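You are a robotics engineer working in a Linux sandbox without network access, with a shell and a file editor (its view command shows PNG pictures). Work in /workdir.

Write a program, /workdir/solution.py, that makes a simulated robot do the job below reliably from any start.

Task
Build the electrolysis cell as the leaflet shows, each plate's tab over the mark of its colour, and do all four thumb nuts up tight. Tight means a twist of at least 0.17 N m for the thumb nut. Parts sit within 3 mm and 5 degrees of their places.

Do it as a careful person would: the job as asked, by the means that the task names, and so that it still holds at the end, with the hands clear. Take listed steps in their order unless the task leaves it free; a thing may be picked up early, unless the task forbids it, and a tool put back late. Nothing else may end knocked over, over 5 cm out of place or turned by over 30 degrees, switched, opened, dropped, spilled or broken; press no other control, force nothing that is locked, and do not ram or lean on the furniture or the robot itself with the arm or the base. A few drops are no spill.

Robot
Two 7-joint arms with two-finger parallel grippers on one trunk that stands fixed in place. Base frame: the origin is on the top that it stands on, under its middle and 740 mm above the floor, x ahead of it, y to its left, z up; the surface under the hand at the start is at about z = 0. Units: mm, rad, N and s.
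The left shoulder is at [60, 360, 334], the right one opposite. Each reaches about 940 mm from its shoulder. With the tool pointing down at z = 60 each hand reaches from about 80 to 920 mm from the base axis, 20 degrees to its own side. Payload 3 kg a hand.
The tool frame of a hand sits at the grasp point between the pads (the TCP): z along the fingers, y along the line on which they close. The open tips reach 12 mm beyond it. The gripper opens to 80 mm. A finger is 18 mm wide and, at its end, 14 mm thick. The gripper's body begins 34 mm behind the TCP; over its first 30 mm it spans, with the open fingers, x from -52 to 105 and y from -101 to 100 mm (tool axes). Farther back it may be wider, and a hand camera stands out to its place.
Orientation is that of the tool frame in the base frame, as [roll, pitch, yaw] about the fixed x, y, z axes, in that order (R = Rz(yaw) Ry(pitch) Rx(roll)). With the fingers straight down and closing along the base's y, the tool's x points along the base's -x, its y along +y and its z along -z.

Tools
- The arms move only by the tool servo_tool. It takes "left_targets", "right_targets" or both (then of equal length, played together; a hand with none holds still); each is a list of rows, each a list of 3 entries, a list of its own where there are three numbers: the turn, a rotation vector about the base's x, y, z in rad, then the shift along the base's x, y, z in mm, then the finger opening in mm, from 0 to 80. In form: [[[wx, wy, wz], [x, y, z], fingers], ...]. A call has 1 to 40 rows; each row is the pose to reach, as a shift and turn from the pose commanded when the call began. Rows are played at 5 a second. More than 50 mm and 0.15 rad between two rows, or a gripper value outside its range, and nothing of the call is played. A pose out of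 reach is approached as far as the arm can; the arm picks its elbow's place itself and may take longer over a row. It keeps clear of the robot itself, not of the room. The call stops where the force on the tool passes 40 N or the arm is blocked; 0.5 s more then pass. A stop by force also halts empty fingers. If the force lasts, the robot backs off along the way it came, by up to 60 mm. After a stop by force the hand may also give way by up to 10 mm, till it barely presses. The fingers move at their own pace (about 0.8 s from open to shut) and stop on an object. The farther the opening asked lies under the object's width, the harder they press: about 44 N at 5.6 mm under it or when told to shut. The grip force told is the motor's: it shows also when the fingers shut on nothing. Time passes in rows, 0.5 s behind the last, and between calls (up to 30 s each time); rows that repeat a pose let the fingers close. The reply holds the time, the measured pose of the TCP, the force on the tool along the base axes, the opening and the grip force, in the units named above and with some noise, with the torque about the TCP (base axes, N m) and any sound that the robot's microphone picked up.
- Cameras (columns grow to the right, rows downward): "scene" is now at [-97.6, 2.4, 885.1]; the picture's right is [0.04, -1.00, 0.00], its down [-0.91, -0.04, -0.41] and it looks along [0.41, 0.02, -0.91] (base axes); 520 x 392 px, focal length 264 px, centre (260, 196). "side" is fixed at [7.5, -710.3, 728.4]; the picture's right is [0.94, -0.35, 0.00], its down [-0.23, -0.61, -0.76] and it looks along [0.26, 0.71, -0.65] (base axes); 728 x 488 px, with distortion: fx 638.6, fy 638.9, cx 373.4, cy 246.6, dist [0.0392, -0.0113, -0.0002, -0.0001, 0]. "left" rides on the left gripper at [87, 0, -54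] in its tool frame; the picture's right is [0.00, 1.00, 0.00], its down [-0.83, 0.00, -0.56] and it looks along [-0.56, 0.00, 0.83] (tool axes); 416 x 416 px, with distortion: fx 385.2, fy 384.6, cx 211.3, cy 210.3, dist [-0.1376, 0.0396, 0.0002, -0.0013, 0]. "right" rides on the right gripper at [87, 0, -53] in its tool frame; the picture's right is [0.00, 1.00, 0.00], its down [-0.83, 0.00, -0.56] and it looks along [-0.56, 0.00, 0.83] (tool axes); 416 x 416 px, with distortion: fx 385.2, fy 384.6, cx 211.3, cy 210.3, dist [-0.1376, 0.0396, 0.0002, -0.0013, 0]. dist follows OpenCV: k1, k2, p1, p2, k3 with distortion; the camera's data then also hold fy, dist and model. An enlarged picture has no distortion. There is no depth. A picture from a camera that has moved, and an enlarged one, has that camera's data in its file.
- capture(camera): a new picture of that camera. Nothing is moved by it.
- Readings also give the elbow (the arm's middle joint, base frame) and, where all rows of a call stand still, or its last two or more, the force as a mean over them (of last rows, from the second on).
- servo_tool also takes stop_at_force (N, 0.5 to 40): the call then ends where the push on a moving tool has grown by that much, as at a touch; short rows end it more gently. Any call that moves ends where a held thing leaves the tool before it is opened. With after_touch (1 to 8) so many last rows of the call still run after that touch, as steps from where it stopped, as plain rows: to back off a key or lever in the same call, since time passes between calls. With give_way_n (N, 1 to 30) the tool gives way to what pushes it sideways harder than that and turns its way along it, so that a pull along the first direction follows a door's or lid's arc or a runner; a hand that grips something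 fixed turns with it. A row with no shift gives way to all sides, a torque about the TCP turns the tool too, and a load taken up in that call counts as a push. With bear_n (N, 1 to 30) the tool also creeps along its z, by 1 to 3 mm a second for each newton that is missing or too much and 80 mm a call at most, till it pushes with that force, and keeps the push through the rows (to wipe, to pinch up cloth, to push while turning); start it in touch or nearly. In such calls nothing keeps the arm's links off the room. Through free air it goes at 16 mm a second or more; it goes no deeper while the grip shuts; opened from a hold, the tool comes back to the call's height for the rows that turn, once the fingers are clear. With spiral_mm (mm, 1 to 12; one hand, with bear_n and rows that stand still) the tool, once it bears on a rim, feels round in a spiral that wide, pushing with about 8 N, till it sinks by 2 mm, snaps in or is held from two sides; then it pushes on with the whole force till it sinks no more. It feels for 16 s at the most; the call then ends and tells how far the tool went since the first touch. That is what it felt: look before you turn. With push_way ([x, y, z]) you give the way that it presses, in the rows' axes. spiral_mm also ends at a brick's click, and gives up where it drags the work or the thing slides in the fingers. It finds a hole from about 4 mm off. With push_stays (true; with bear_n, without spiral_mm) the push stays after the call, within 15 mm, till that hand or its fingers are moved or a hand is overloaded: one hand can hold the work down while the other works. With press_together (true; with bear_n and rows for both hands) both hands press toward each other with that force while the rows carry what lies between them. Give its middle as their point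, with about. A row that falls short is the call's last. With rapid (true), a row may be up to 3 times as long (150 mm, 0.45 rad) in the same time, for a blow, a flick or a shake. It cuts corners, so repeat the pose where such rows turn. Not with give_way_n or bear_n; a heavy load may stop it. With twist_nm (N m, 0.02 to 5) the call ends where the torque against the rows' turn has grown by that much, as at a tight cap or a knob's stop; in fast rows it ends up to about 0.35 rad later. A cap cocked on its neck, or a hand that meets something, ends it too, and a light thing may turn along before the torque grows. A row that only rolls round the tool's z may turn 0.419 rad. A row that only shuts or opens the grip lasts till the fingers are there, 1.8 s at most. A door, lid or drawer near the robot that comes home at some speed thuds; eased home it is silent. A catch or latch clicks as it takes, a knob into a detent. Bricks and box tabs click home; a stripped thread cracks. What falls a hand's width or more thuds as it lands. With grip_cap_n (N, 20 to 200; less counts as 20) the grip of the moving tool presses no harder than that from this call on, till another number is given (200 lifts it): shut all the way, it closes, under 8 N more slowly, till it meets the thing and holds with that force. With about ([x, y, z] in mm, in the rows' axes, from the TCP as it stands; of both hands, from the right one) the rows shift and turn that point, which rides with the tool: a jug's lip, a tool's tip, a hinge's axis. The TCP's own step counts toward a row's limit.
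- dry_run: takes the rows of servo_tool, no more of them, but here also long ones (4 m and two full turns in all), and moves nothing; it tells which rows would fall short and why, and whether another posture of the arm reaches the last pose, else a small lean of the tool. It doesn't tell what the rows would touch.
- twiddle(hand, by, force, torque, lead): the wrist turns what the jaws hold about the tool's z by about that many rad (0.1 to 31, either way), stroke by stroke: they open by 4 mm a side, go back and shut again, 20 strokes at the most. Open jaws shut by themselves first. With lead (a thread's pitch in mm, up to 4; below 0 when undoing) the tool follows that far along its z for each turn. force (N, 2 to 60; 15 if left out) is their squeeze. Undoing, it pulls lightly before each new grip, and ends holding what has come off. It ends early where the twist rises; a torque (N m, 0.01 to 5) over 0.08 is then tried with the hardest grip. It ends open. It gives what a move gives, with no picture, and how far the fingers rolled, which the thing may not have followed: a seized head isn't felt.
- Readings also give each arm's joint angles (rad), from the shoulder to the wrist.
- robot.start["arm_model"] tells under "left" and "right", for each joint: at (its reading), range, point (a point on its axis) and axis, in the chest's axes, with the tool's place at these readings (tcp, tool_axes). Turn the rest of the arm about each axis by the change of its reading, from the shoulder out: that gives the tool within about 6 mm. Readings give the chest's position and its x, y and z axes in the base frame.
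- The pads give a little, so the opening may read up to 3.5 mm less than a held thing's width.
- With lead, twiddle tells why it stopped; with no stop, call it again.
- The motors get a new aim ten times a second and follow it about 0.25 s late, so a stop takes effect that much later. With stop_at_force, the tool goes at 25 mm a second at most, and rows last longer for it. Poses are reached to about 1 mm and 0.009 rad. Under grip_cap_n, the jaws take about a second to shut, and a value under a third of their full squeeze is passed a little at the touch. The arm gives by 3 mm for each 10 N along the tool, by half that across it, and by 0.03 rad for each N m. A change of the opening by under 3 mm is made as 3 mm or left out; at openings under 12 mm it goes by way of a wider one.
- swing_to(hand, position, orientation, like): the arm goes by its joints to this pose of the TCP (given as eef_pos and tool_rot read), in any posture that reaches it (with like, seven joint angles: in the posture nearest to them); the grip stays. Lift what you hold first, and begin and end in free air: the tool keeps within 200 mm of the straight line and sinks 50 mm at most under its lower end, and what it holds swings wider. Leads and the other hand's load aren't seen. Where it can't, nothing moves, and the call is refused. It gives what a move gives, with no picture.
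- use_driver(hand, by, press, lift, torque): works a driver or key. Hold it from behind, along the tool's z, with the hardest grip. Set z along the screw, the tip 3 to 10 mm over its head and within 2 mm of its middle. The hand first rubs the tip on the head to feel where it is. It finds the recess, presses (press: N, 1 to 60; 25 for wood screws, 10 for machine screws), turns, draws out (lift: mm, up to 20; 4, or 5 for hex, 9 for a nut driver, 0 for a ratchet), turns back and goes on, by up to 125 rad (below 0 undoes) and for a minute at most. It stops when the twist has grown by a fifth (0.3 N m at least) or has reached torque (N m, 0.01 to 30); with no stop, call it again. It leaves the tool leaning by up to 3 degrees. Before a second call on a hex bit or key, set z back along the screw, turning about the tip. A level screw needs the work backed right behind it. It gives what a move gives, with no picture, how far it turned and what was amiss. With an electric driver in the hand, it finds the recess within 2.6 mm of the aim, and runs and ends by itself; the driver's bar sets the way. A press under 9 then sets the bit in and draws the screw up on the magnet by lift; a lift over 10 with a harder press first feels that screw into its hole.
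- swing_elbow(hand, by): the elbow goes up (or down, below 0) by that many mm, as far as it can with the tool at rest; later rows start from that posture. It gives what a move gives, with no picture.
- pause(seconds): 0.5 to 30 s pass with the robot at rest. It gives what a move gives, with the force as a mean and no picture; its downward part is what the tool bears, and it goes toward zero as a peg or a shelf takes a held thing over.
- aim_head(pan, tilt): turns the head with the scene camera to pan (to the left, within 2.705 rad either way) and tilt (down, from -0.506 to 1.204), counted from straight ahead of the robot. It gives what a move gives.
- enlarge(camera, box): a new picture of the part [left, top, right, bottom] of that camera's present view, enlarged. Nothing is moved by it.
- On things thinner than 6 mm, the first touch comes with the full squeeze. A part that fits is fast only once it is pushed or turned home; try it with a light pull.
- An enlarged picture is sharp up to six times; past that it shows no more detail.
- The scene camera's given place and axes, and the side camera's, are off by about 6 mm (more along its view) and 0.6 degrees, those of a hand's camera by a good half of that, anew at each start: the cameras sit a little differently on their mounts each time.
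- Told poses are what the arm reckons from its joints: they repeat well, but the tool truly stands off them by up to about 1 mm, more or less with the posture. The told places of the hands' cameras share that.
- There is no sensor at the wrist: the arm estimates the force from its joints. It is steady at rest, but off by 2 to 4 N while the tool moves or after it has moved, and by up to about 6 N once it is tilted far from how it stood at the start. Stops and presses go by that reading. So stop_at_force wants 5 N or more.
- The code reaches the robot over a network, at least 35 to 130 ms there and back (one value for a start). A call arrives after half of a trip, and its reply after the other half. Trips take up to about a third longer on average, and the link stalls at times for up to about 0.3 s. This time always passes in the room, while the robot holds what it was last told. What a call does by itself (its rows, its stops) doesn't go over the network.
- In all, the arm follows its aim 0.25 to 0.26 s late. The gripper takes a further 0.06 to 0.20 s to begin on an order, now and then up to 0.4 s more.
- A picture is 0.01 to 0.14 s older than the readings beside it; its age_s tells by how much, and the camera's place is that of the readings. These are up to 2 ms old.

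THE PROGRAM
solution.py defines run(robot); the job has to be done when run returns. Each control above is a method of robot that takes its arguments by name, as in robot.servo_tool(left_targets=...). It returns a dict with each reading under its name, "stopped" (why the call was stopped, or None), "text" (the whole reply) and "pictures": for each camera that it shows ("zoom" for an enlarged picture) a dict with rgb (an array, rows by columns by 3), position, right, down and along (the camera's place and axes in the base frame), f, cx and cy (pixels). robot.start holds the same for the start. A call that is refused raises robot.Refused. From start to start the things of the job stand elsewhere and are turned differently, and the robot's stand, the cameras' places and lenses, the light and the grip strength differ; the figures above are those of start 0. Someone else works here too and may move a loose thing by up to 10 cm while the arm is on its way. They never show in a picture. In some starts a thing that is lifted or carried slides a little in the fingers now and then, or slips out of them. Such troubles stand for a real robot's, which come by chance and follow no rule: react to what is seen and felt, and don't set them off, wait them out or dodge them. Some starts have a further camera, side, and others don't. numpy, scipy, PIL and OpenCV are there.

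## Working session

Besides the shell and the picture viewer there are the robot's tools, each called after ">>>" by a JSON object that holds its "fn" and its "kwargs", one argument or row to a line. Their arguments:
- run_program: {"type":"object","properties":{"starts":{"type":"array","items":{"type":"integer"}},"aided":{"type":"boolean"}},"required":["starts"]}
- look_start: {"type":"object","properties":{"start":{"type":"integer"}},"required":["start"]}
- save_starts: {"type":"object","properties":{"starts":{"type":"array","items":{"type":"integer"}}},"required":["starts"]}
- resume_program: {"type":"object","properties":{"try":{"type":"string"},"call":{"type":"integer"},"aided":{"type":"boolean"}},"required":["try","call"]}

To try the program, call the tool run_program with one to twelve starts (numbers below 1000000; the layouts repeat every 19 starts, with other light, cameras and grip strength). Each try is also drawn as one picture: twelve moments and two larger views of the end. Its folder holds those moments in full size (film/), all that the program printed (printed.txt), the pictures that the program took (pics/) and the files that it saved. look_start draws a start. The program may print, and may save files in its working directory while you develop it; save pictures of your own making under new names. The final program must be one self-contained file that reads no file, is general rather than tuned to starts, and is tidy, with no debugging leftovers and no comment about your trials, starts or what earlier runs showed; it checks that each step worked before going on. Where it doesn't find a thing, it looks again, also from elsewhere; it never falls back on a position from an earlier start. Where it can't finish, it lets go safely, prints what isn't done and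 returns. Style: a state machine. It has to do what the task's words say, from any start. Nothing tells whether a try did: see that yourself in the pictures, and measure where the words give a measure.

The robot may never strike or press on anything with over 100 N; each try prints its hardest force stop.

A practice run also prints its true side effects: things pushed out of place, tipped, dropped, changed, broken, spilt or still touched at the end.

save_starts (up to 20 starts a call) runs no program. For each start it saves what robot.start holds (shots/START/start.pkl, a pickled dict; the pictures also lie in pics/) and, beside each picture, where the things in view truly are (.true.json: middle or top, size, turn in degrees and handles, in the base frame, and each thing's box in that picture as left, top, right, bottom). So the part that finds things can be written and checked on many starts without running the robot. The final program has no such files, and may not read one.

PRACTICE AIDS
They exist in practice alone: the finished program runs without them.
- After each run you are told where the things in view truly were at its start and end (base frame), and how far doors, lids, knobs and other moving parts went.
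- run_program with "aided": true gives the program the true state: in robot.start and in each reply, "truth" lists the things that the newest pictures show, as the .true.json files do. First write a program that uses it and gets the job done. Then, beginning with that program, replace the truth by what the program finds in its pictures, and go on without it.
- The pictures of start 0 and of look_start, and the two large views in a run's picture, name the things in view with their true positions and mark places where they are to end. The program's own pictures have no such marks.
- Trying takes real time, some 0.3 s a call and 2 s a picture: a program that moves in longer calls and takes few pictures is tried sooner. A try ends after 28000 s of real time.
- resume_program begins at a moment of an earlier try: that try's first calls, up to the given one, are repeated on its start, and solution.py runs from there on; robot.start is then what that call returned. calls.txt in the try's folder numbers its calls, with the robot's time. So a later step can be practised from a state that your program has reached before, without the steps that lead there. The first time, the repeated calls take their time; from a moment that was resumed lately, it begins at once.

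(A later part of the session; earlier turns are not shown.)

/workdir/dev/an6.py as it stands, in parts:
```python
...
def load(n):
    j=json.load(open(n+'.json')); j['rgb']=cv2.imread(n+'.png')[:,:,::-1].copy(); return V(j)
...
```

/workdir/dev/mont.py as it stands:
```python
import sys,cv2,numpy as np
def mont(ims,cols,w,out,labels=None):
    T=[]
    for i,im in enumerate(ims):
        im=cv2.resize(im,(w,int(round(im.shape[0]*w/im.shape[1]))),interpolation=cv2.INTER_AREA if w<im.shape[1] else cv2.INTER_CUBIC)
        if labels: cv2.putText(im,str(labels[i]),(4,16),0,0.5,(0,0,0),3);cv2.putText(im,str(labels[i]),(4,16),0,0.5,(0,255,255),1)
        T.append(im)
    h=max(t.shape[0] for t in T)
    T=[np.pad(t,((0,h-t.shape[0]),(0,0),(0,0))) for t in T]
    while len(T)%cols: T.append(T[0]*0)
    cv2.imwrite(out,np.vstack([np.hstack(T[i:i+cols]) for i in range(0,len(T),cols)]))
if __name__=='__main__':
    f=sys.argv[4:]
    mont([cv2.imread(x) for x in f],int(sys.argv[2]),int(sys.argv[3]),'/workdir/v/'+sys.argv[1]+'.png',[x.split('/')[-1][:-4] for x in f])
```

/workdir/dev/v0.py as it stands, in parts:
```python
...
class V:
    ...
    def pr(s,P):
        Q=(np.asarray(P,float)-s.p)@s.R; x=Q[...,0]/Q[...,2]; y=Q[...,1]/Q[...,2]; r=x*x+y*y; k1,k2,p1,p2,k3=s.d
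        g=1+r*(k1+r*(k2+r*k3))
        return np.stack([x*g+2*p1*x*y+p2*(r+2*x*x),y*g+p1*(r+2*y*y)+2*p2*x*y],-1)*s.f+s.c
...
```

```bash
cd /workdir; cat > dev/load.py <<'E'
import pickle,glob,numpy as np
def data(s):
    return pickle.load(open(glob.glob(f'/workdir/runs/01[56]_start{s}/data.pkl')[0],'rb'))
E
python3 - <<'E'
import sys; sys.path.insert(0,'dev')
from load import *
import json
D=data(2)
for i,d in enumerate(D):
    p=d['pic']; print(i,d['tag'],d.get('hand'),p['rgb'].shape,round(p['f'],1),round(p['cx'],1),round(p['cy'],1), d.get('width'))
print({k:v for k,v in D[1]['pic'].items() if k!='rgb'})
print({k:v for k,v in D[8]['pic'].items() if k!='rgb'})
for t in D[0]['truth']: print(t)
E
```

```text
0 scene None (392, 520, 3) 236.2 260.0 196.0 None
1 tile None (392, 520, 3) 966.9 -184.3 11.7 None
2 tile None (392, 520, 3) 974.4 264.1 8.3 None
3 tile None (392, 520, 3) 974.6 714.0 6.2 None
4 tile None (392, 520, 3) 1128.9 -175.0 382.4 None
5 tile None (392, 520, 3) 696.0 262.9 383.2 None
6 tile None (392, 520, 3) 1128.9 704.6 377.7 None
7 calib right (416, 416, 3) 385.2 211.3 210.3 80.1
8 calib right (416, 416, 3) 385.2 211.3 210.3 80.1
9 calib right (416, 416, 3) 385.2 211.3 210.3 80.1
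10 calib right (416, 416, 3) 385.2 211.3 210.3 80.1
11 tray right (416, 416, 3) 385.2 211.3 210.3 80.1
12 high cell gasket right (416, 416, 3) 385.2 211.3 210.3 80.1
13 low cell gasket right (416, 416, 3) 385.2 211.3 210.3 80.1
14 high anode plate right (416, 416, 3) 385.2 211.3 210.3 80.1
15 low anode plate right (416, 416, 3) 385.2 211.3 210.3 80.1
16 held anode plate right (416, 416, 3) 385.2 211.3 210.3 55.2
17 held anode plate right (416, 416, 3) 385.2 211.3 210.3 55.2
18 over anode plate right (416, 416, 3) 385.2 211.3 210.3 55.2
19 held anode plate right (416, 416, 3) 385.2 211.3 210.3 55.2
20 high cathode plate right (416, 416, 3) 385.2 211.3 210.3 80.1
21 low cathode plate right (416, 416, 3) 385.2 211.3 210.3 80.1
22 held cathode plate right (416, 416, 3) 385.2 211.3 210.3 55.5
23 held cathode plate right (416, 416, 3) 385.2 211.3 210.3 55.5
24 over cathode plate right (416, 416, 3) 385.2 211.3 210.3 55.5
25 held cathode plate right (416, 416, 3) 385.2 211.3 210.3 55.5
26 high cell gasket right (416, 416, 3) 385.2 211.3 210.3 79.5
27 low cell gasket right (416, 416, 3) 385.2 211.3 210.3 79.5
28 high clamp bar right (416, 416, 3) 385.2 211.3 210.3 79.5
29 low clamp bar right (416, 416, 3) 385.2 211.3 210.3 79.5
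30 held clamp bar right (416, 416, 3) 385.2 211.3 210.3 15.3
31 held clamp bar right (416, 416, 3) 385.2 211.3 210.3 15.3
32 over clamp bar right (416, 416, 3) 385.2 211.3 210.3 15.3
33 held clamp bar right (416, 416, 3) 385.2 211.3 210.3 15.3
34 high thumb nut right (416, 416, 3) 385.2 211.3 210.3 80.1
35 low thumb nut right (416, 416, 3) 385.2 211.3 210.3 80.1
36 high thumb nut right (416, 416, 3) 385.2 211.3 210.3 80.1
37 low thumb nut right (416, 416, 3) 385.2 211.3 210.3 80.1
38 calib left (416, 416, 3) 385.2 211.3 210.3 80.1
39 calib left (416, 416, 3) 385.2 211.3 210.3 80.1
40 calib left (416, 416, 3) 385.2 211.3 210.3 80.1
41 calib left (416, 416, 3) 385.2 211.3 210.3 80.1
42 tray left (416, 416, 3) 385.2 211.3 210.3 80.1
43 high membrane frame left (416, 416, 3) 385.2 211.3 210.3 80.1
44 low membrane frame left (416, 416, 3) 385.2 211.3 210.3 80.1
45 high top cell block left (416, 416, 3) 385.2 211.3 210.3 80.1
46 low top cell block left (416, 416, 3) 385.2 211.3 210.3 80.1
47 held top cell block left (416, 416, 3) 385.2 211.3 210.3 55.8
48 held top cell block left (416, 416, 3) 385.2 211.3 210.3 55.8
49 over top cell block left (416, 416, 3) 385.2 211.3 210.3 55.5
50 held top cell block left (416, 416, 3) 385.2 211.3 210.3 55.5
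51 high clamp bar left (416, 416, 3) 385.2 211.3 210.3 79.5
52 low clamp bar left (416, 416, 3) 385.2 211.3 210.3 79.5
53 high thumb nut left (416, 416, 3) 385.2 211.3 210.3 79.5
54 low thumb nut left (416, 416, 3) 385.2 211.3 210.3 79.5
55 high thumb nut left (416, 416, 3) 385.2 211.3 210.3 79.5
56 low thumb nut left (416, 416, 3) 385.2 211.3 210.3 79.5
{'position': array([-9.560e+01, -2.000e-01,  8.867e+02]), 'right': array([-0.0036, -1.    ,  0.    ]), 'down': array([-0.8994,  0.0032, -0.4371]), 'along': array([ 0.4371, -0.0016, -0.8994]), 'f': 966.9, 'cx': -184.3, 'cy': 11.7, 'age_s': 0.103}
{'position': array([310. , -86.3, 237.5]), 'right': array([-0.9132, -0.4073, -0.0036]), 'down': array([-0.3386,  0.7541,  0.5628]), 'along': array([-0.2266,  0.5152, -0.8266]), 'f': 385.2, 'cx': 211.3, 'cy': 210.3, 'fy': 384.6, 'dist': array([-0.1376,  0.0396,  0.0002, -0.0013,  0.    ]), 'model': 'radial', 'age_s': 0.09}
{'name': 'cell base', 'centre': [290.0, 5.0, 40.0], 'size': [160.0, 120.0, 80.0], 'yaw': 31.0, 'tilt': 0, 'foot_top_z': [0.0, 80.0]}
{'name': 'cell gasket', 'centre': [269.0, 347.0, 20.0], 'size': [92.0, 56.0, 3.0], 'yaw': -89.0, 'tilt': 0, 'foot_top_z': [18.0, 21.0], 'T': array([[ 1.74524064e-02,  9.99847695e-01,  0.00000000e+00,
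         2.69000000e+02],
       [-9.99847695e-01,  1.74524064e-02, -0.00000000e+00,
         3.47000000e+02],
       [-0.00000000e+00,  0.00000000e+00,  1.00000000e+00,
         2.00000000e+01],
       [ 0.00000000e+00,  0.00000000e+00,  0.00000000e+00,
         1.00000000e+00]])}
{'name': 'anode plate', 'centre': [363.0, 220.0, 20.0], 'size': [116.0, 56.0, 3.0], 'yaw': -88.0, 'tilt': 0, 'foot_top_z': [18.0, 21.0], 'T': array([[ 3.48994967e-02,  9.99390827e-01,  0.00000000e+00,
         3.63418794e+02],
       [-9.99390827e-01,  3.48994967e-02,  0.00000000e+00,
         2.08007310e+02],
       [ 0.00000000e+00,  0.00000000e+00,  1.00000000e+00,
         2.00000000e+01],
       [ 0.00000000e+00,  0.00000000e+00,  0.00000000e+00,
         1.00000000e+00]])}
{'name': 'membrane frame', 'centre': [442.0, 358.0, 6.0], 'size': [92.0, 56.0, 4.0], 'yaw': -87.0, 'tilt': 0, 'foot_top_z': [4.0, 8.0], 'T': array([[ 5.23359562e-02,  9.98629535e-01,  0.00000000e+00,
         4.42000000e+02],
       [-9.98629535e-01,  5.23359562e-02, -0.00000000e+00,
         3.58000000e+02],
       [-0.00000000e+00,  0.00000000e+00,  1.00000000e+00,
         6.00000000e+00],
       [ 0.00000000e+00,  0.00000000e+00,  0.00000000e+00,
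         1.00000000e+00]])}
{'name': 'cathode plate', 'centre': [275.0, 202.0, 20.0], 'size': [116.0, 56.0, 3.0], 'yaw': -91.0, 'tilt': 0, 'foot_top_z': [18.0, 21.0], 'T': array([[-1.74524064e-02,  9.99847695e-01,  0.00000000e+00,
         2.75209429e+02],
       [-9.99847695e-01, -1.74524064e-02,  0.00000000e+00,
         2.13998172e+02],
       [ 0.00000000e+00,  0.00000000e+00,  1.00000000e+00,
         2.00000000e+01],
       [ 0.00000000e+00,  0.00000000e+00,  0.00000000e+00,
         1.00000000e+00]])}
{'name': 'cell gasket', 'centre': [452.0, 223.0, 14.0], 'size': [92.0, 56.0, 3.0], 'yaw': -103.0, 'tilt': 17, 'foot_top_z': [4.0, 24.0], 'T': array([[-2.24951054e-01,  9.74370065e-01,  0.00000000e+00,
         4.52000000e+02],
       [-9.74370065e-01, -2.24951054e-01, -0.00000000e+00,
         2.23000000e+02],
       [-0.00000000e+00,  0.00000000e+00,  1.00000000e+00,
         1.40000000e+01],
       [ 0.00000000e+00,  0.00000000e+00,  0.00000000e+00,
         1.00000000e+00]])}
{'name': 'top cell block', 'centre': [260.0, -175.0, 9.0], 'size': [122.0, 56.0, 18.0], 'yaw': -67.0, 'tilt': 0, 'foot_top_z': [0.0, 18.0], 'T': array([[   0.39073113,    0.92050485,    0.        ,  260.        ],
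       [  -0.92050485,    0.39073113,   -0.        , -175.        ],
       [  -0.        ,    0.        ,    1.        ,    9.        ],
       [   0.        ,    0.        ,    0.        ,    1.        ]])}
{'name': 'clamp bar', 'centre': [409.0, -200.0, 18.0], 'size': [16.0, 100.0, 8.0], 'yaw': -82.0, 'tilt': 0, 'foot_top_z': [14.0, 22.0], 'T': array([[ 9.90268069e-01, -1.39173101e-01,  0.00000000e+00,
         4.09000000e+02],
       [ 1.39173101e-01,  9.90268069e-01,  0.00000000e+00,
        -2.00000000e+02],
       [ 0.00000000e+00,  0.00000000e+00,  1.00000000e+00,
         1.80000000e+01],
       [ 0.00000000e+00,  0.00000000e+00,  0.00000000e+00,
         1.00000000e+00]])}
{'name': 'clamp bar', 'centre': [389.0, -270.0, 18.0], 'size': [16.0, 100.0, 8.0], 'yaw': -90.0, 'tilt': 0, 'foot_top_z': [14.0, 22.0], 'T': array([[   1.,    0.,    0.,  389.],
       [   0.,    1.,    0., -270.],
       [   0.,    0.,    1.,   18.],
       [   0.,    0.,    0.,    1.]])}
{'name': 'thumb nut', 'centre': [279.0, -416.0, 8.0], 'size': [22.0, 22.0, 15.0], 'yaw': -129.0, 'tilt': 0, 'foot_top_z': [0.0, 15.0], 'T': array([[  -0.62932039,    0.77714596,    0.        ,  279.        ],
       [  -0.77714596,   -0.62932039,   -0.        , -416.        ],
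       [  -0.        ,    0.        ,    1.        ,    8.        ],
       [   0.        ,    0.        ,    0.        ,    1.        ]])}
{'name': 'thumb nut', 'centre': [448.0, -61.0, 8.0], 'size': [22.0, 22.0, 15.0], 'yaw': -19.0, 'tilt': 0, 'foot_top_z': [0.0, 15.0], 'T': array([[ 9.45518576e-01,  3.25568154e-01,  0.00000000e+00,
         4.48000000e+02],
       [-3.25568154e-01,  9.45518576e-01, -0.00000000e+00,
        -6.10000000e+01],
       [-0.00000000e+00,  0.00000000e+00,  1.00000000e+00,
         8.00000000e+00],
       [ 0.00000000e+00,  0.00000000e+00,  0.00000000e+00,
         1.00000000e+00]])}
{'name': 'thumb nut', 'centre': [450.0, -396.0, 8.0], 'size': [22.0, 22.0, 15.0], 'yaw': -160.0, 'tilt': 0, 'foot_top_z': [0.0, 15.0], 'T': array([[-9.39692621e-01,  3.42020143e-01,  0.00000000e+00,
         4.50000000e+02],
       [-3.42020143e-01, -9.39692621e-01, -0.00000000e+00,
        -3.96000000e+02],
       [-0.00000000e+00,  0.00000000e+00,  1.00000000e+00,
         8.00000000e+00],
       [ 0.00000000e+00,  0.00000000e+00,  0.00000000e+00,
         1.00000000e+00]])}
{'name': 'thumb nut', 'centre': [281.0, -320.0, 8.0], 'size': [22.0, 22.0, 15.0], 'yaw': 162.0, 'tilt': 0, 'foot_top_z': [0.0, 15.0], 'T': array([[-9.51056516e-01, -3.09016994e-01,  0.00000000e+00,
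         2.81000000e+02],
       [ 3.09016994e-01, -9.51056516e-01,  0.00000000e+00,
        -3.20000000e+02],
       [ 0.00000000e+00,  0.00000000e+00,  1.00000000e+00,
         8.00000000e+00],
       [ 0.00000000e+00,  0.00000000e+00,  0.00000000e+00,
         1.00000000e+00]])}
{'name': 'leaflet', 'centre': [623.0, -35.0, 133.0], 'size': [420.0, 193.0, 265.0], 'yaw': -89.0, 'tilt': 0, 'foot_top_z': [0.0, 265.0]}
```

```bash
cd /workdir; python3 - <<'E'
import sys; sys.path.insert(0,'dev')
from load import *
from mont import mont
D=data(2)
mont([d['pic']['rgb'][:,:,::-1].copy() for d in D[:7]],3,600,'v/a.png',[d['tag'] for d in D[:7]])
mont([d['pic']['rgb'][:,:,::-1].copy() for d in D[7:37]],6,300,'v/b.png',[d['tag'] for d in D[7:37]])
E
```

```text
(no output)
```

View /workdir/v/a.png

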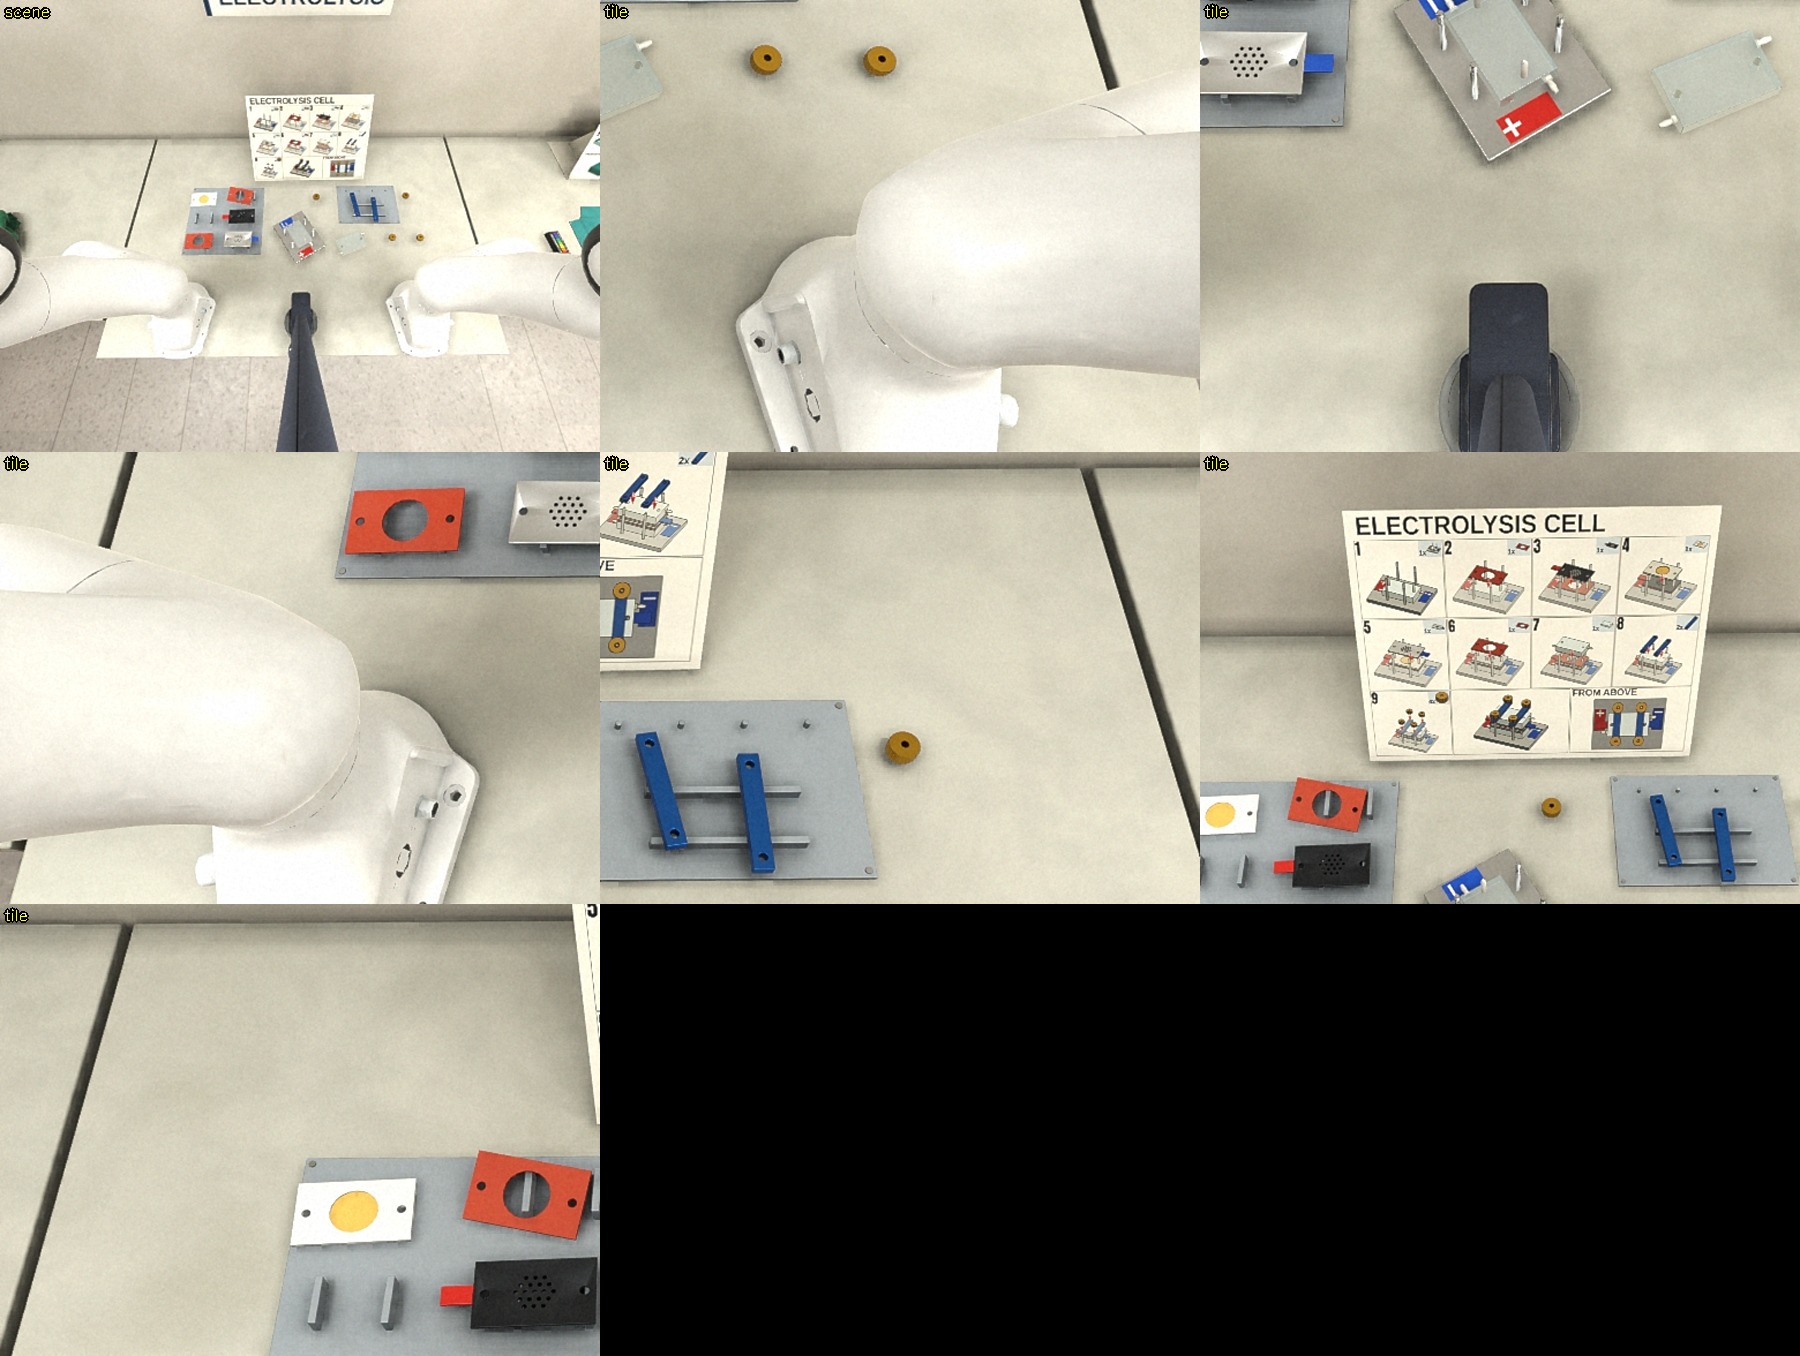

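View /workdir/v/b.png

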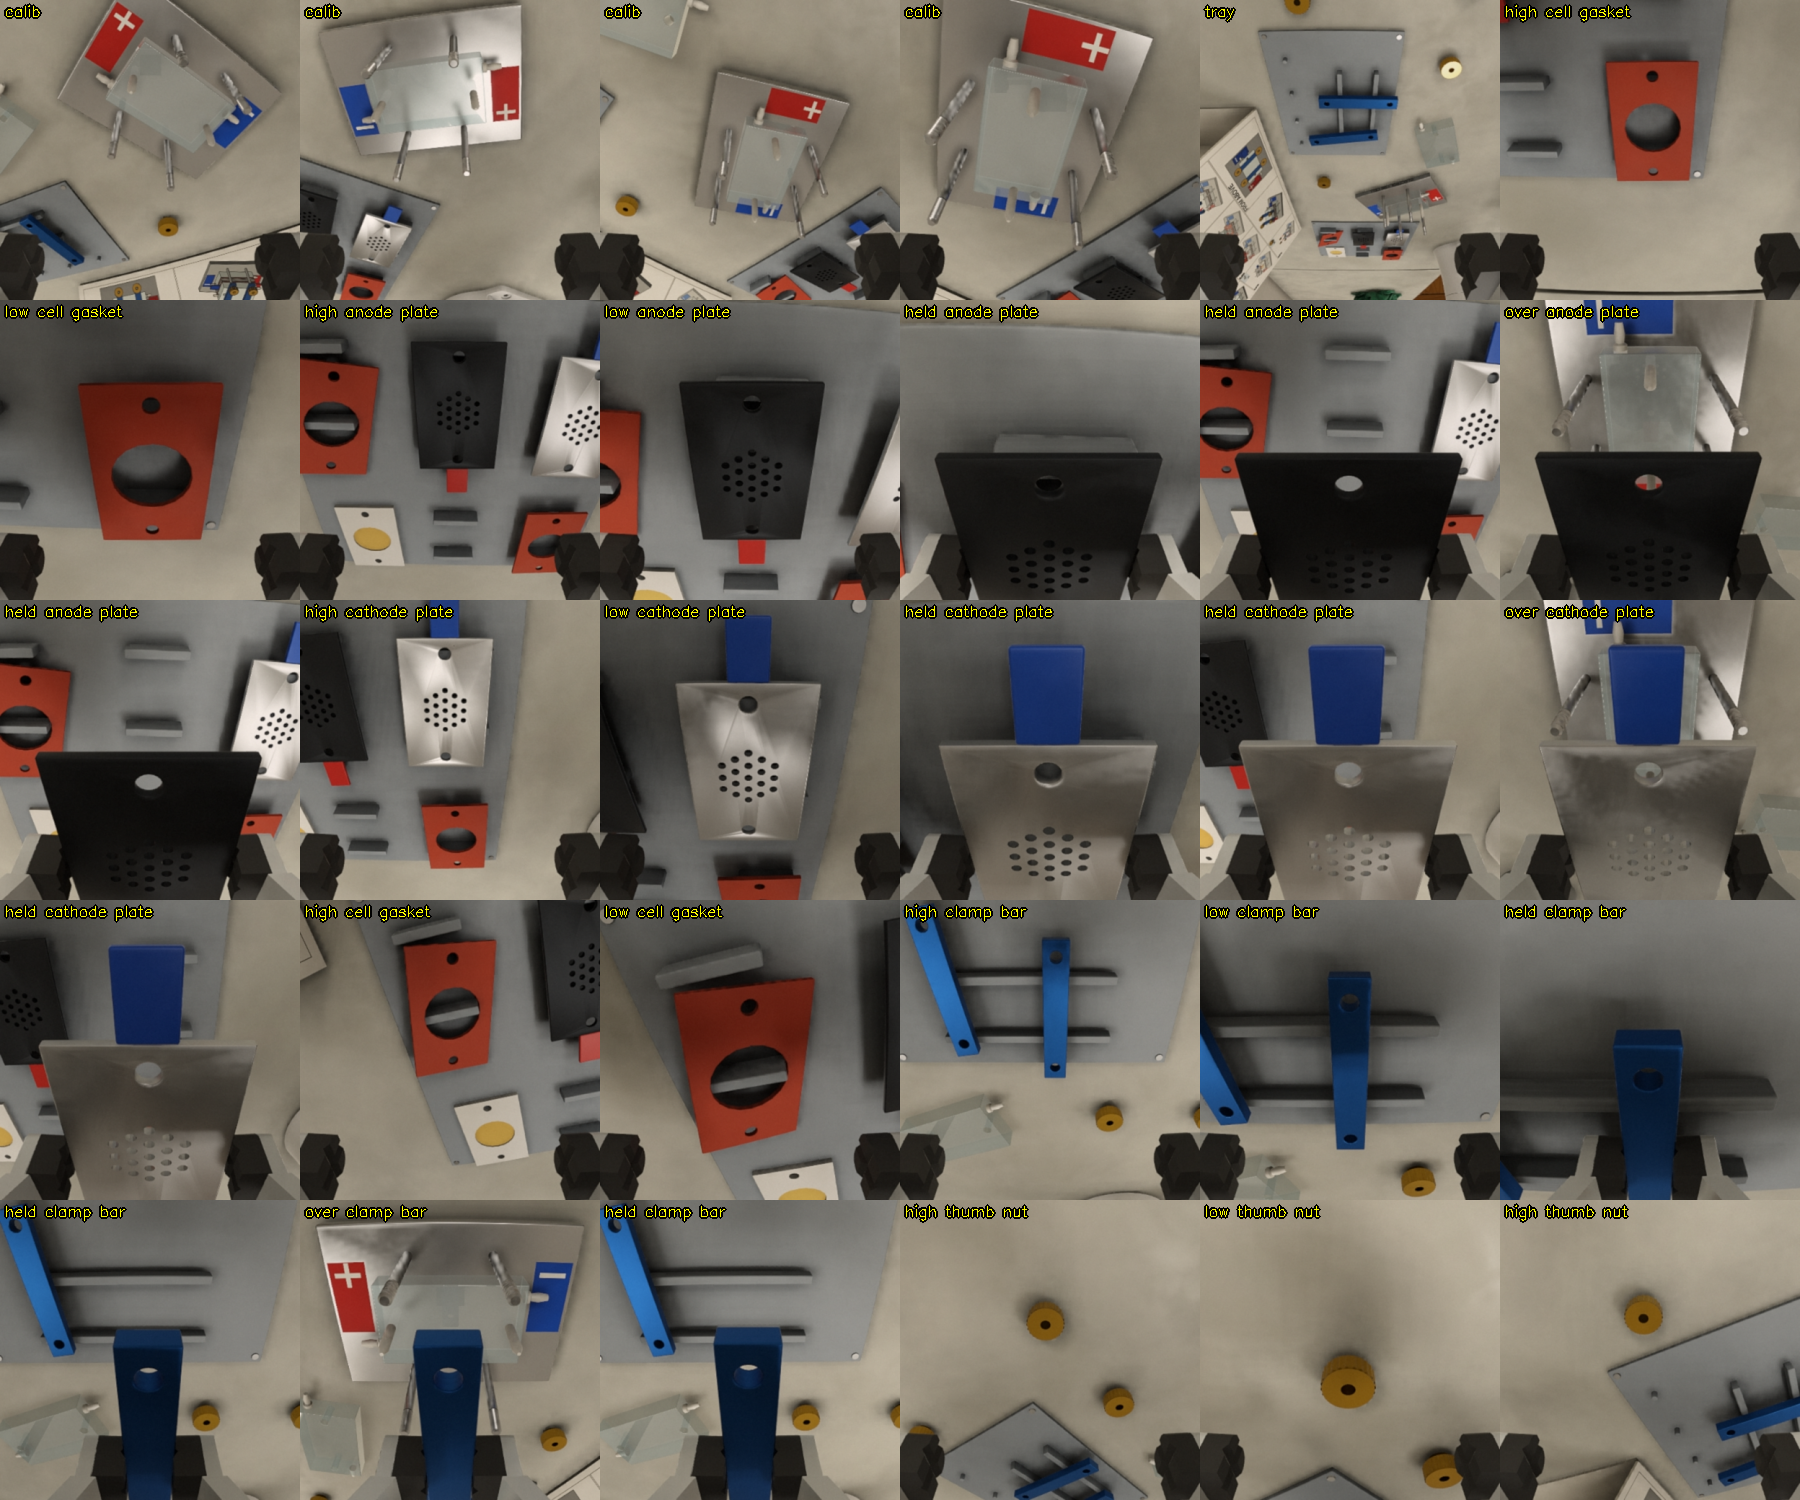

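```bash
cd /workdir; cat > dev/an7.py <<'E'
import sys; sys.path.insert(0,'/workdir/dev')
from load import *
from v0 import *
from mont import mont
ims=[]
for s in range(1,17):
    D=data(s); res=1.5
    X,Y=np.meshgrid(np.arange(720,-10,-res),np.arange(600,-600,-res),indexing='ij')
    P=np.stack([X,Y,0*X+15],-1); out=np.zeros(X.shape+(3,),np.uint8)
    for d in sorted(D[1:7],key=lambda d:d['pic']['f']):
        v=V(d['pic']); uv=v.pr(P).astype(np.float32); ok=(uv>0).all(-1)&(uv<(519,391)).all(-1)
        out[ok]=cv2.remap(v.rgb,uv[...,0],uv[...,1],cv2.INTER_LINEAR)[ok]
    ims.append(out[:,:,::-1].copy())
mont(ims[:8],2,800,'/workdir/v/a.png',range(1,9)); mont(ims[8:],2,800,'/workdir/v/b.png',range(9,17))
E
python3 dev/an7.py
```

```text
(no output)
```

View /workdir/v/a.png

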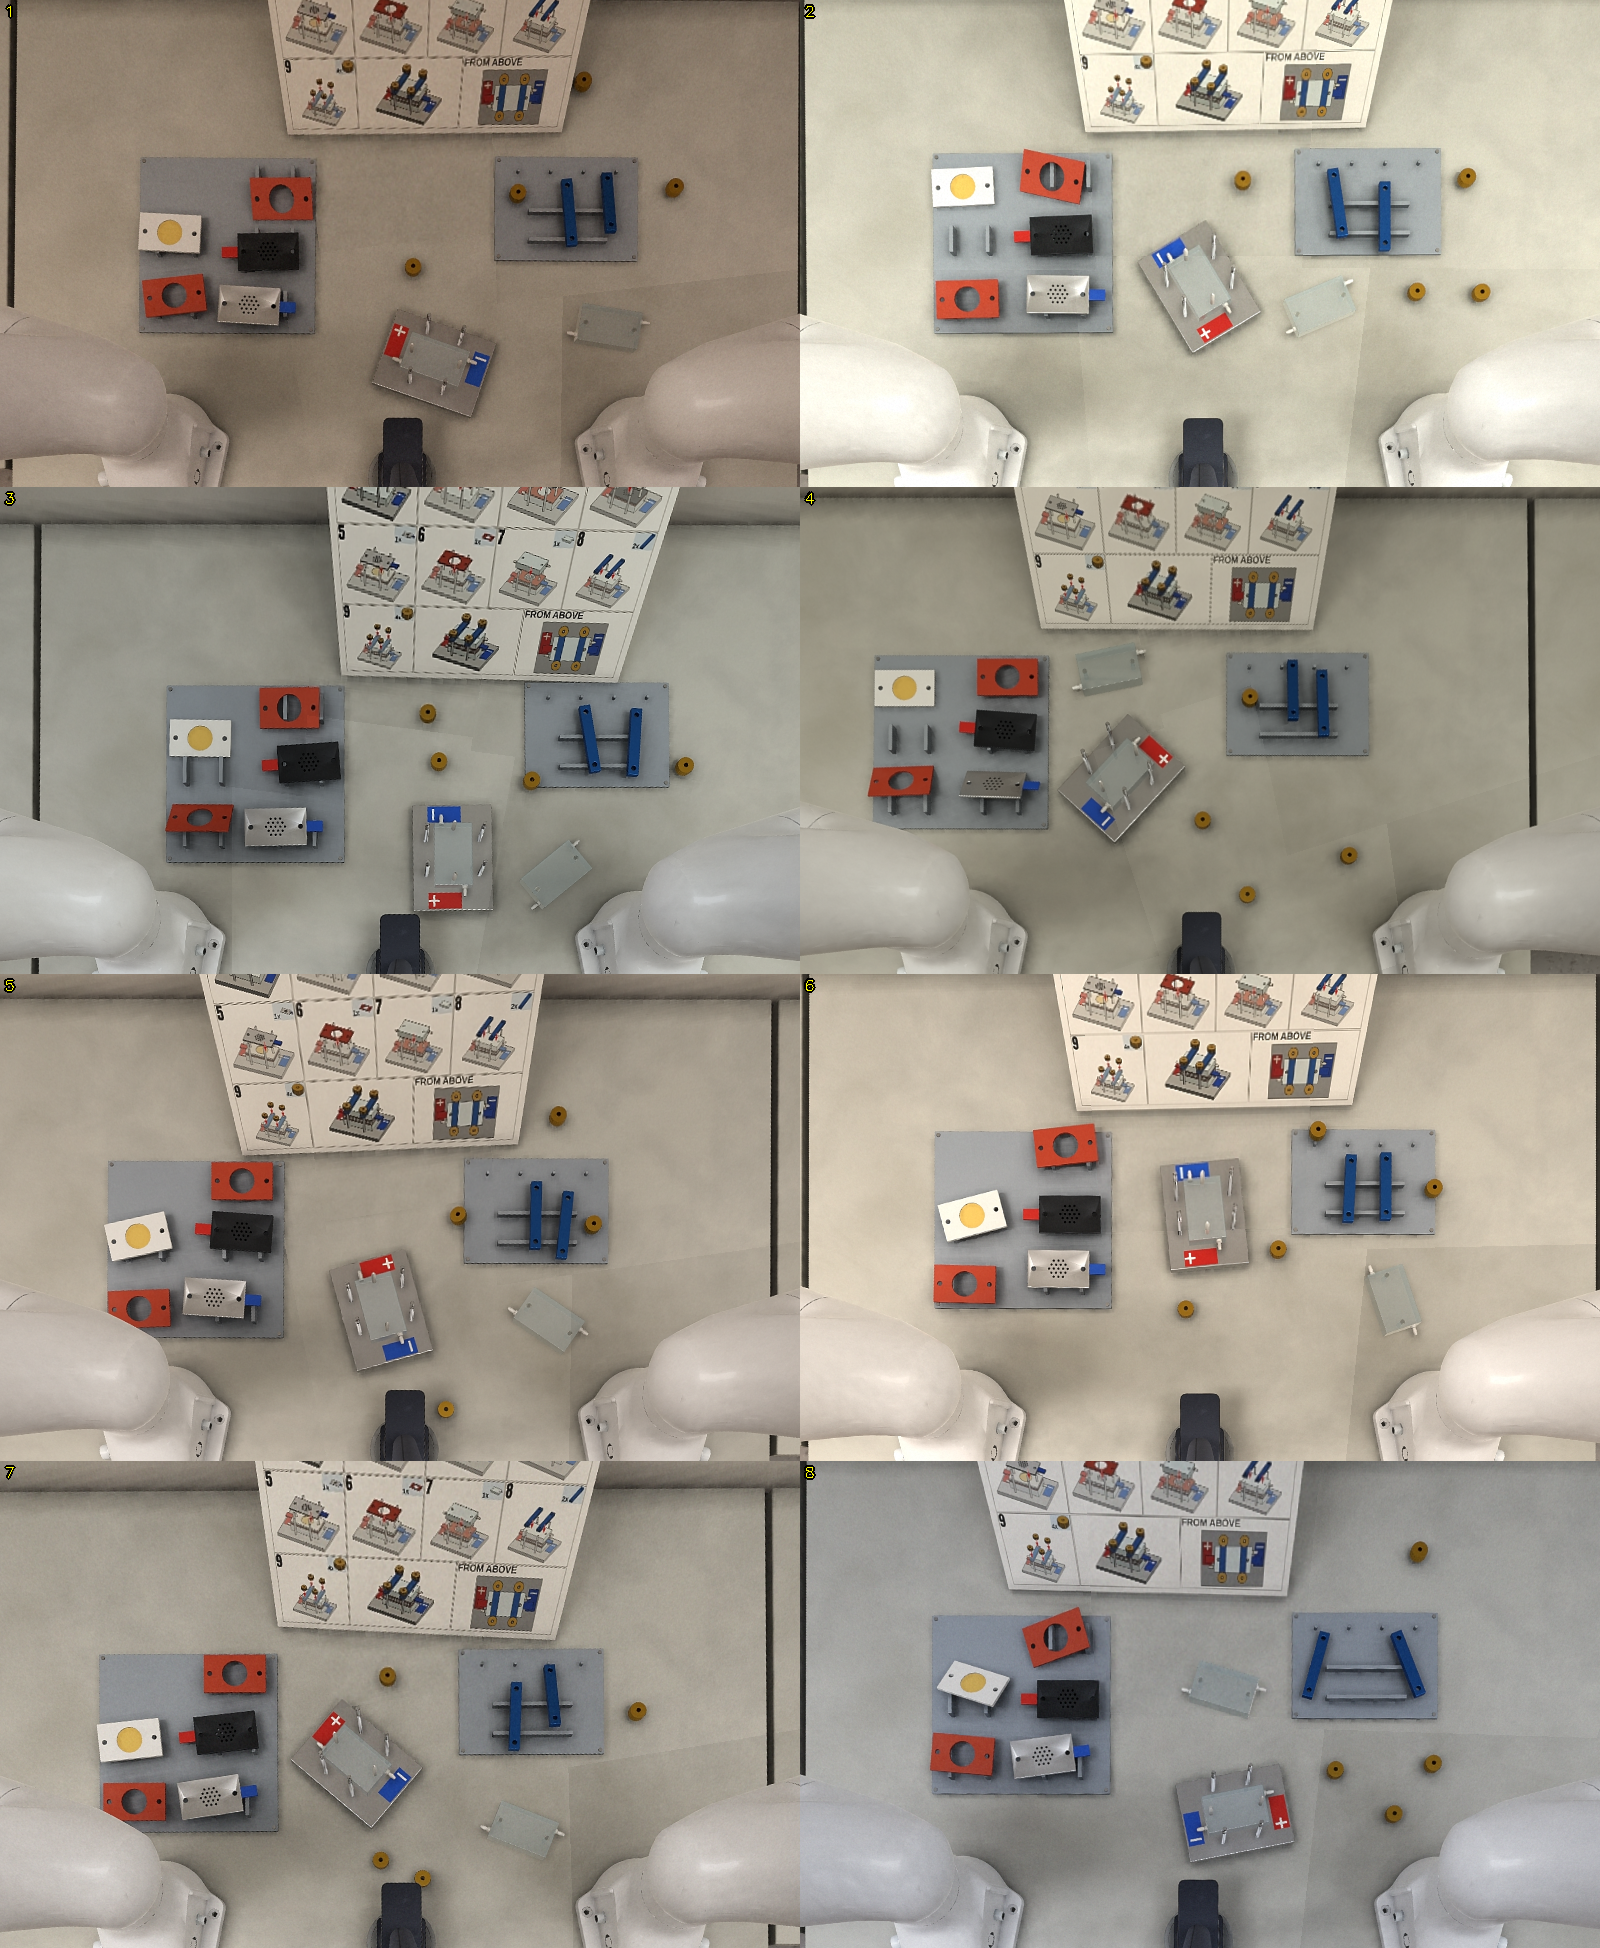

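View /workdir/v/b.png

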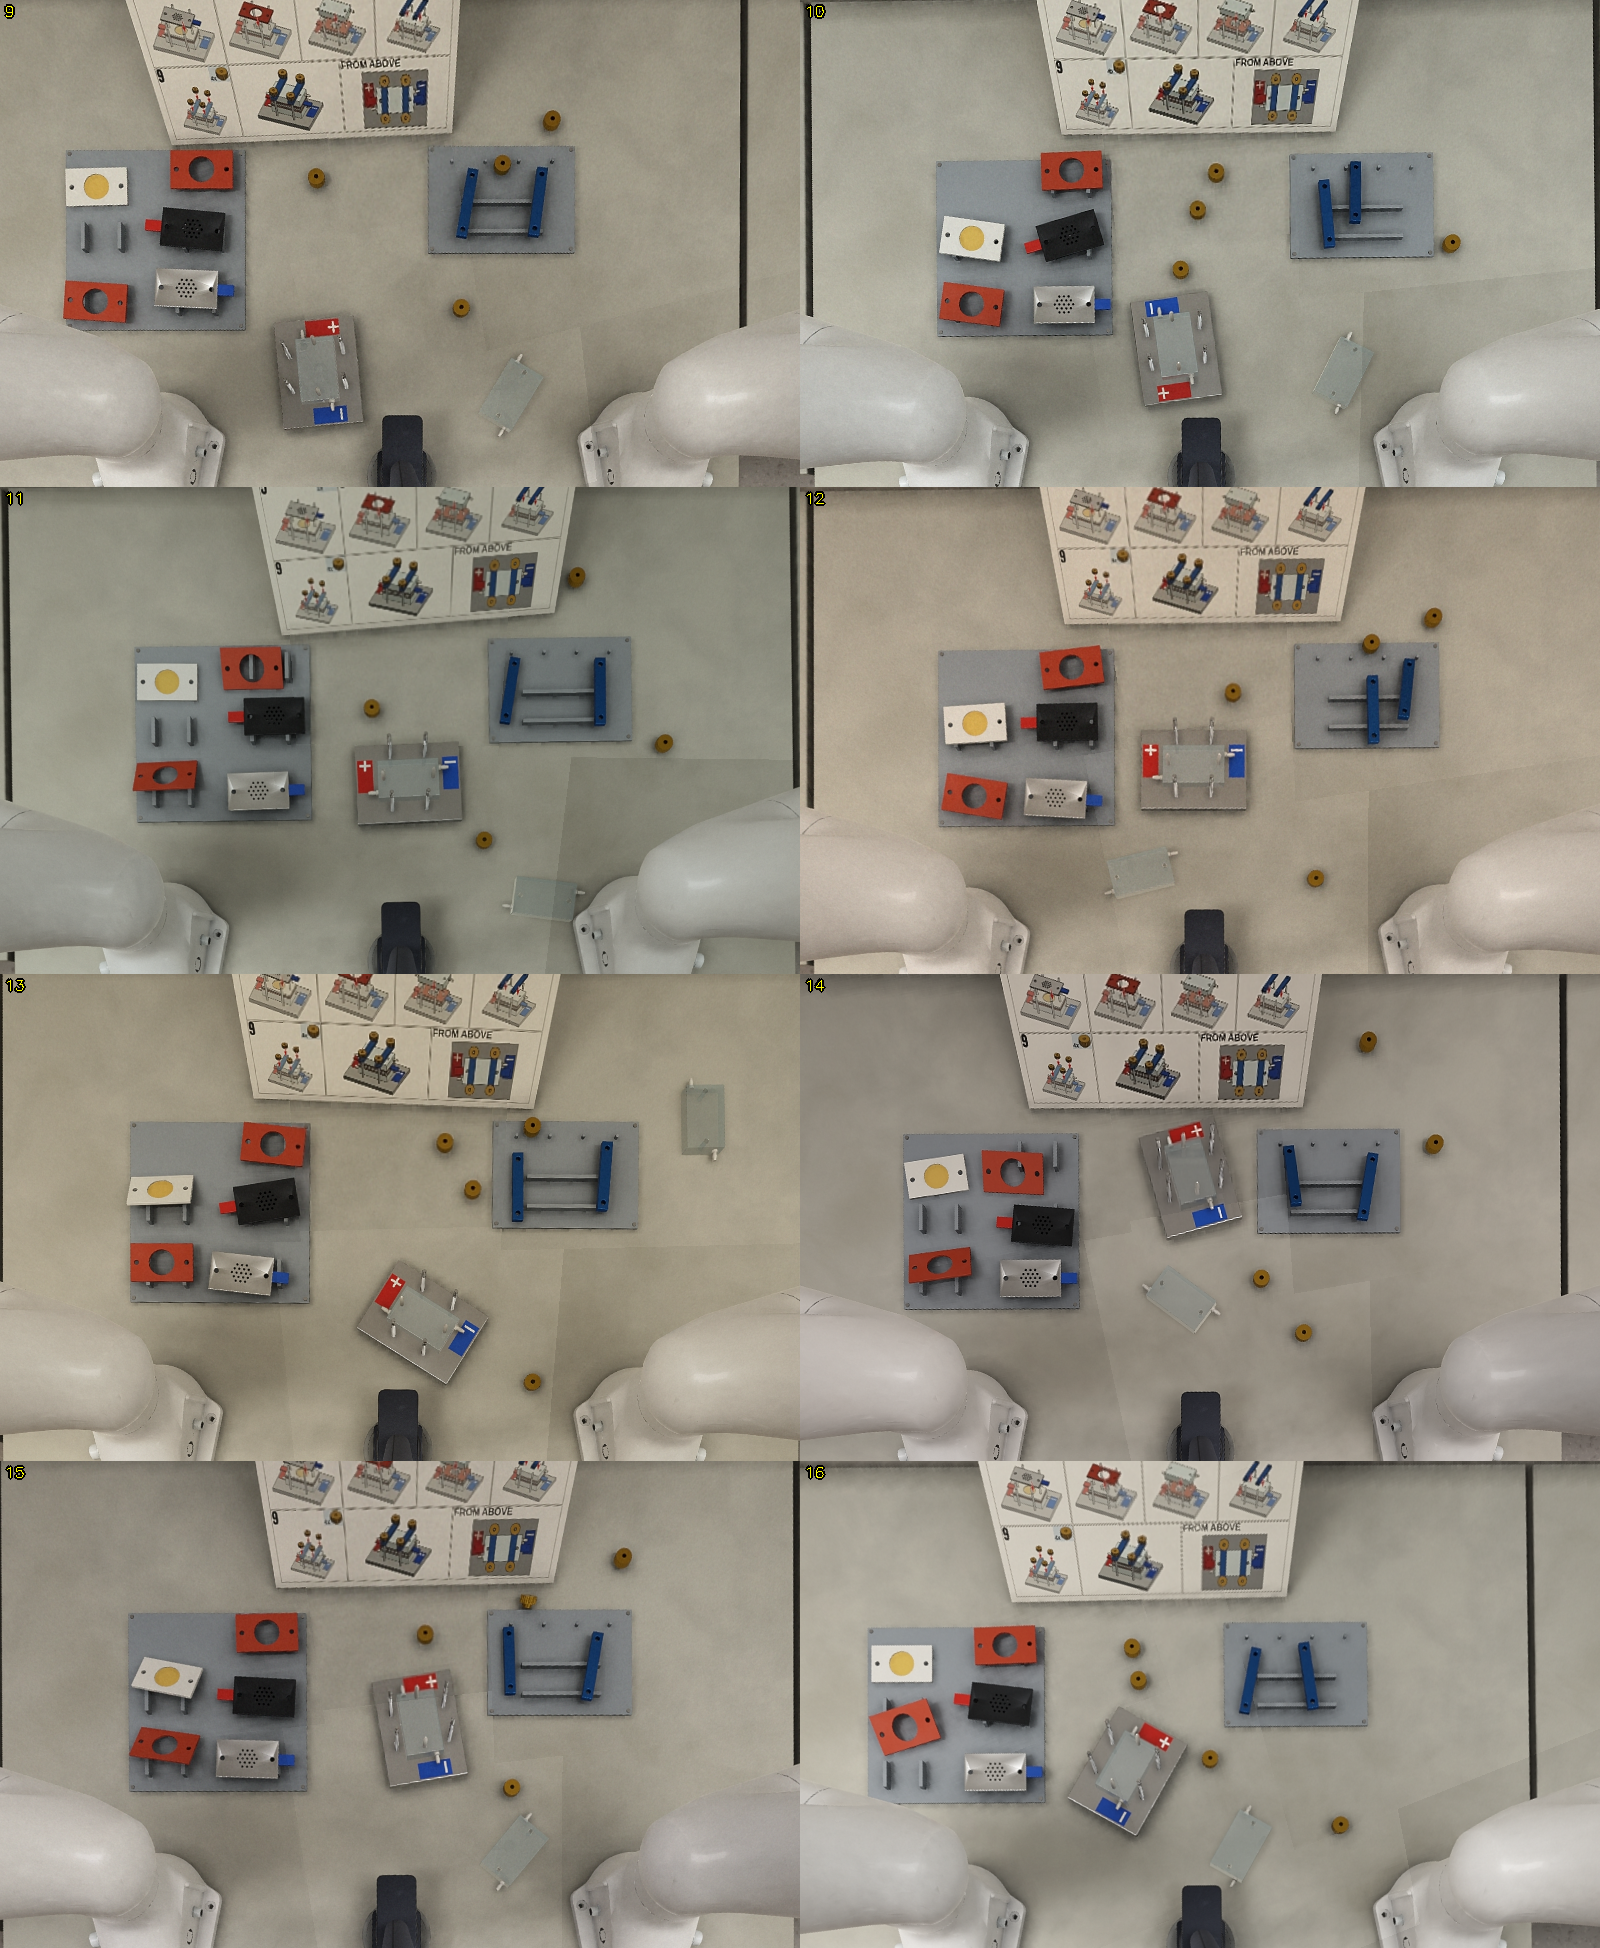

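```bash
cd /workdir; python3 - <<'E'
import sys; sys.path.insert(0,'dev')
from load import *
from mont import mont
ims=[];lab=[]
for s in (2,4,8,12):
    D=data(s); k=0
    for d in D:
        if 'block' in d['tag'] and k<4 and not (k==2 and d['tag'].startswith('held') and D[[id(x) for x in D].index(id(d))-1]['tag'].startswith('low')): ims.append(d['pic']['rgb'][:,:,::-1].copy()); lab.append(f"{s} {d['tag']}"); k+=1
mont(ims,4,470,'v/a.png',lab)
E
```

```text
(no output)
```

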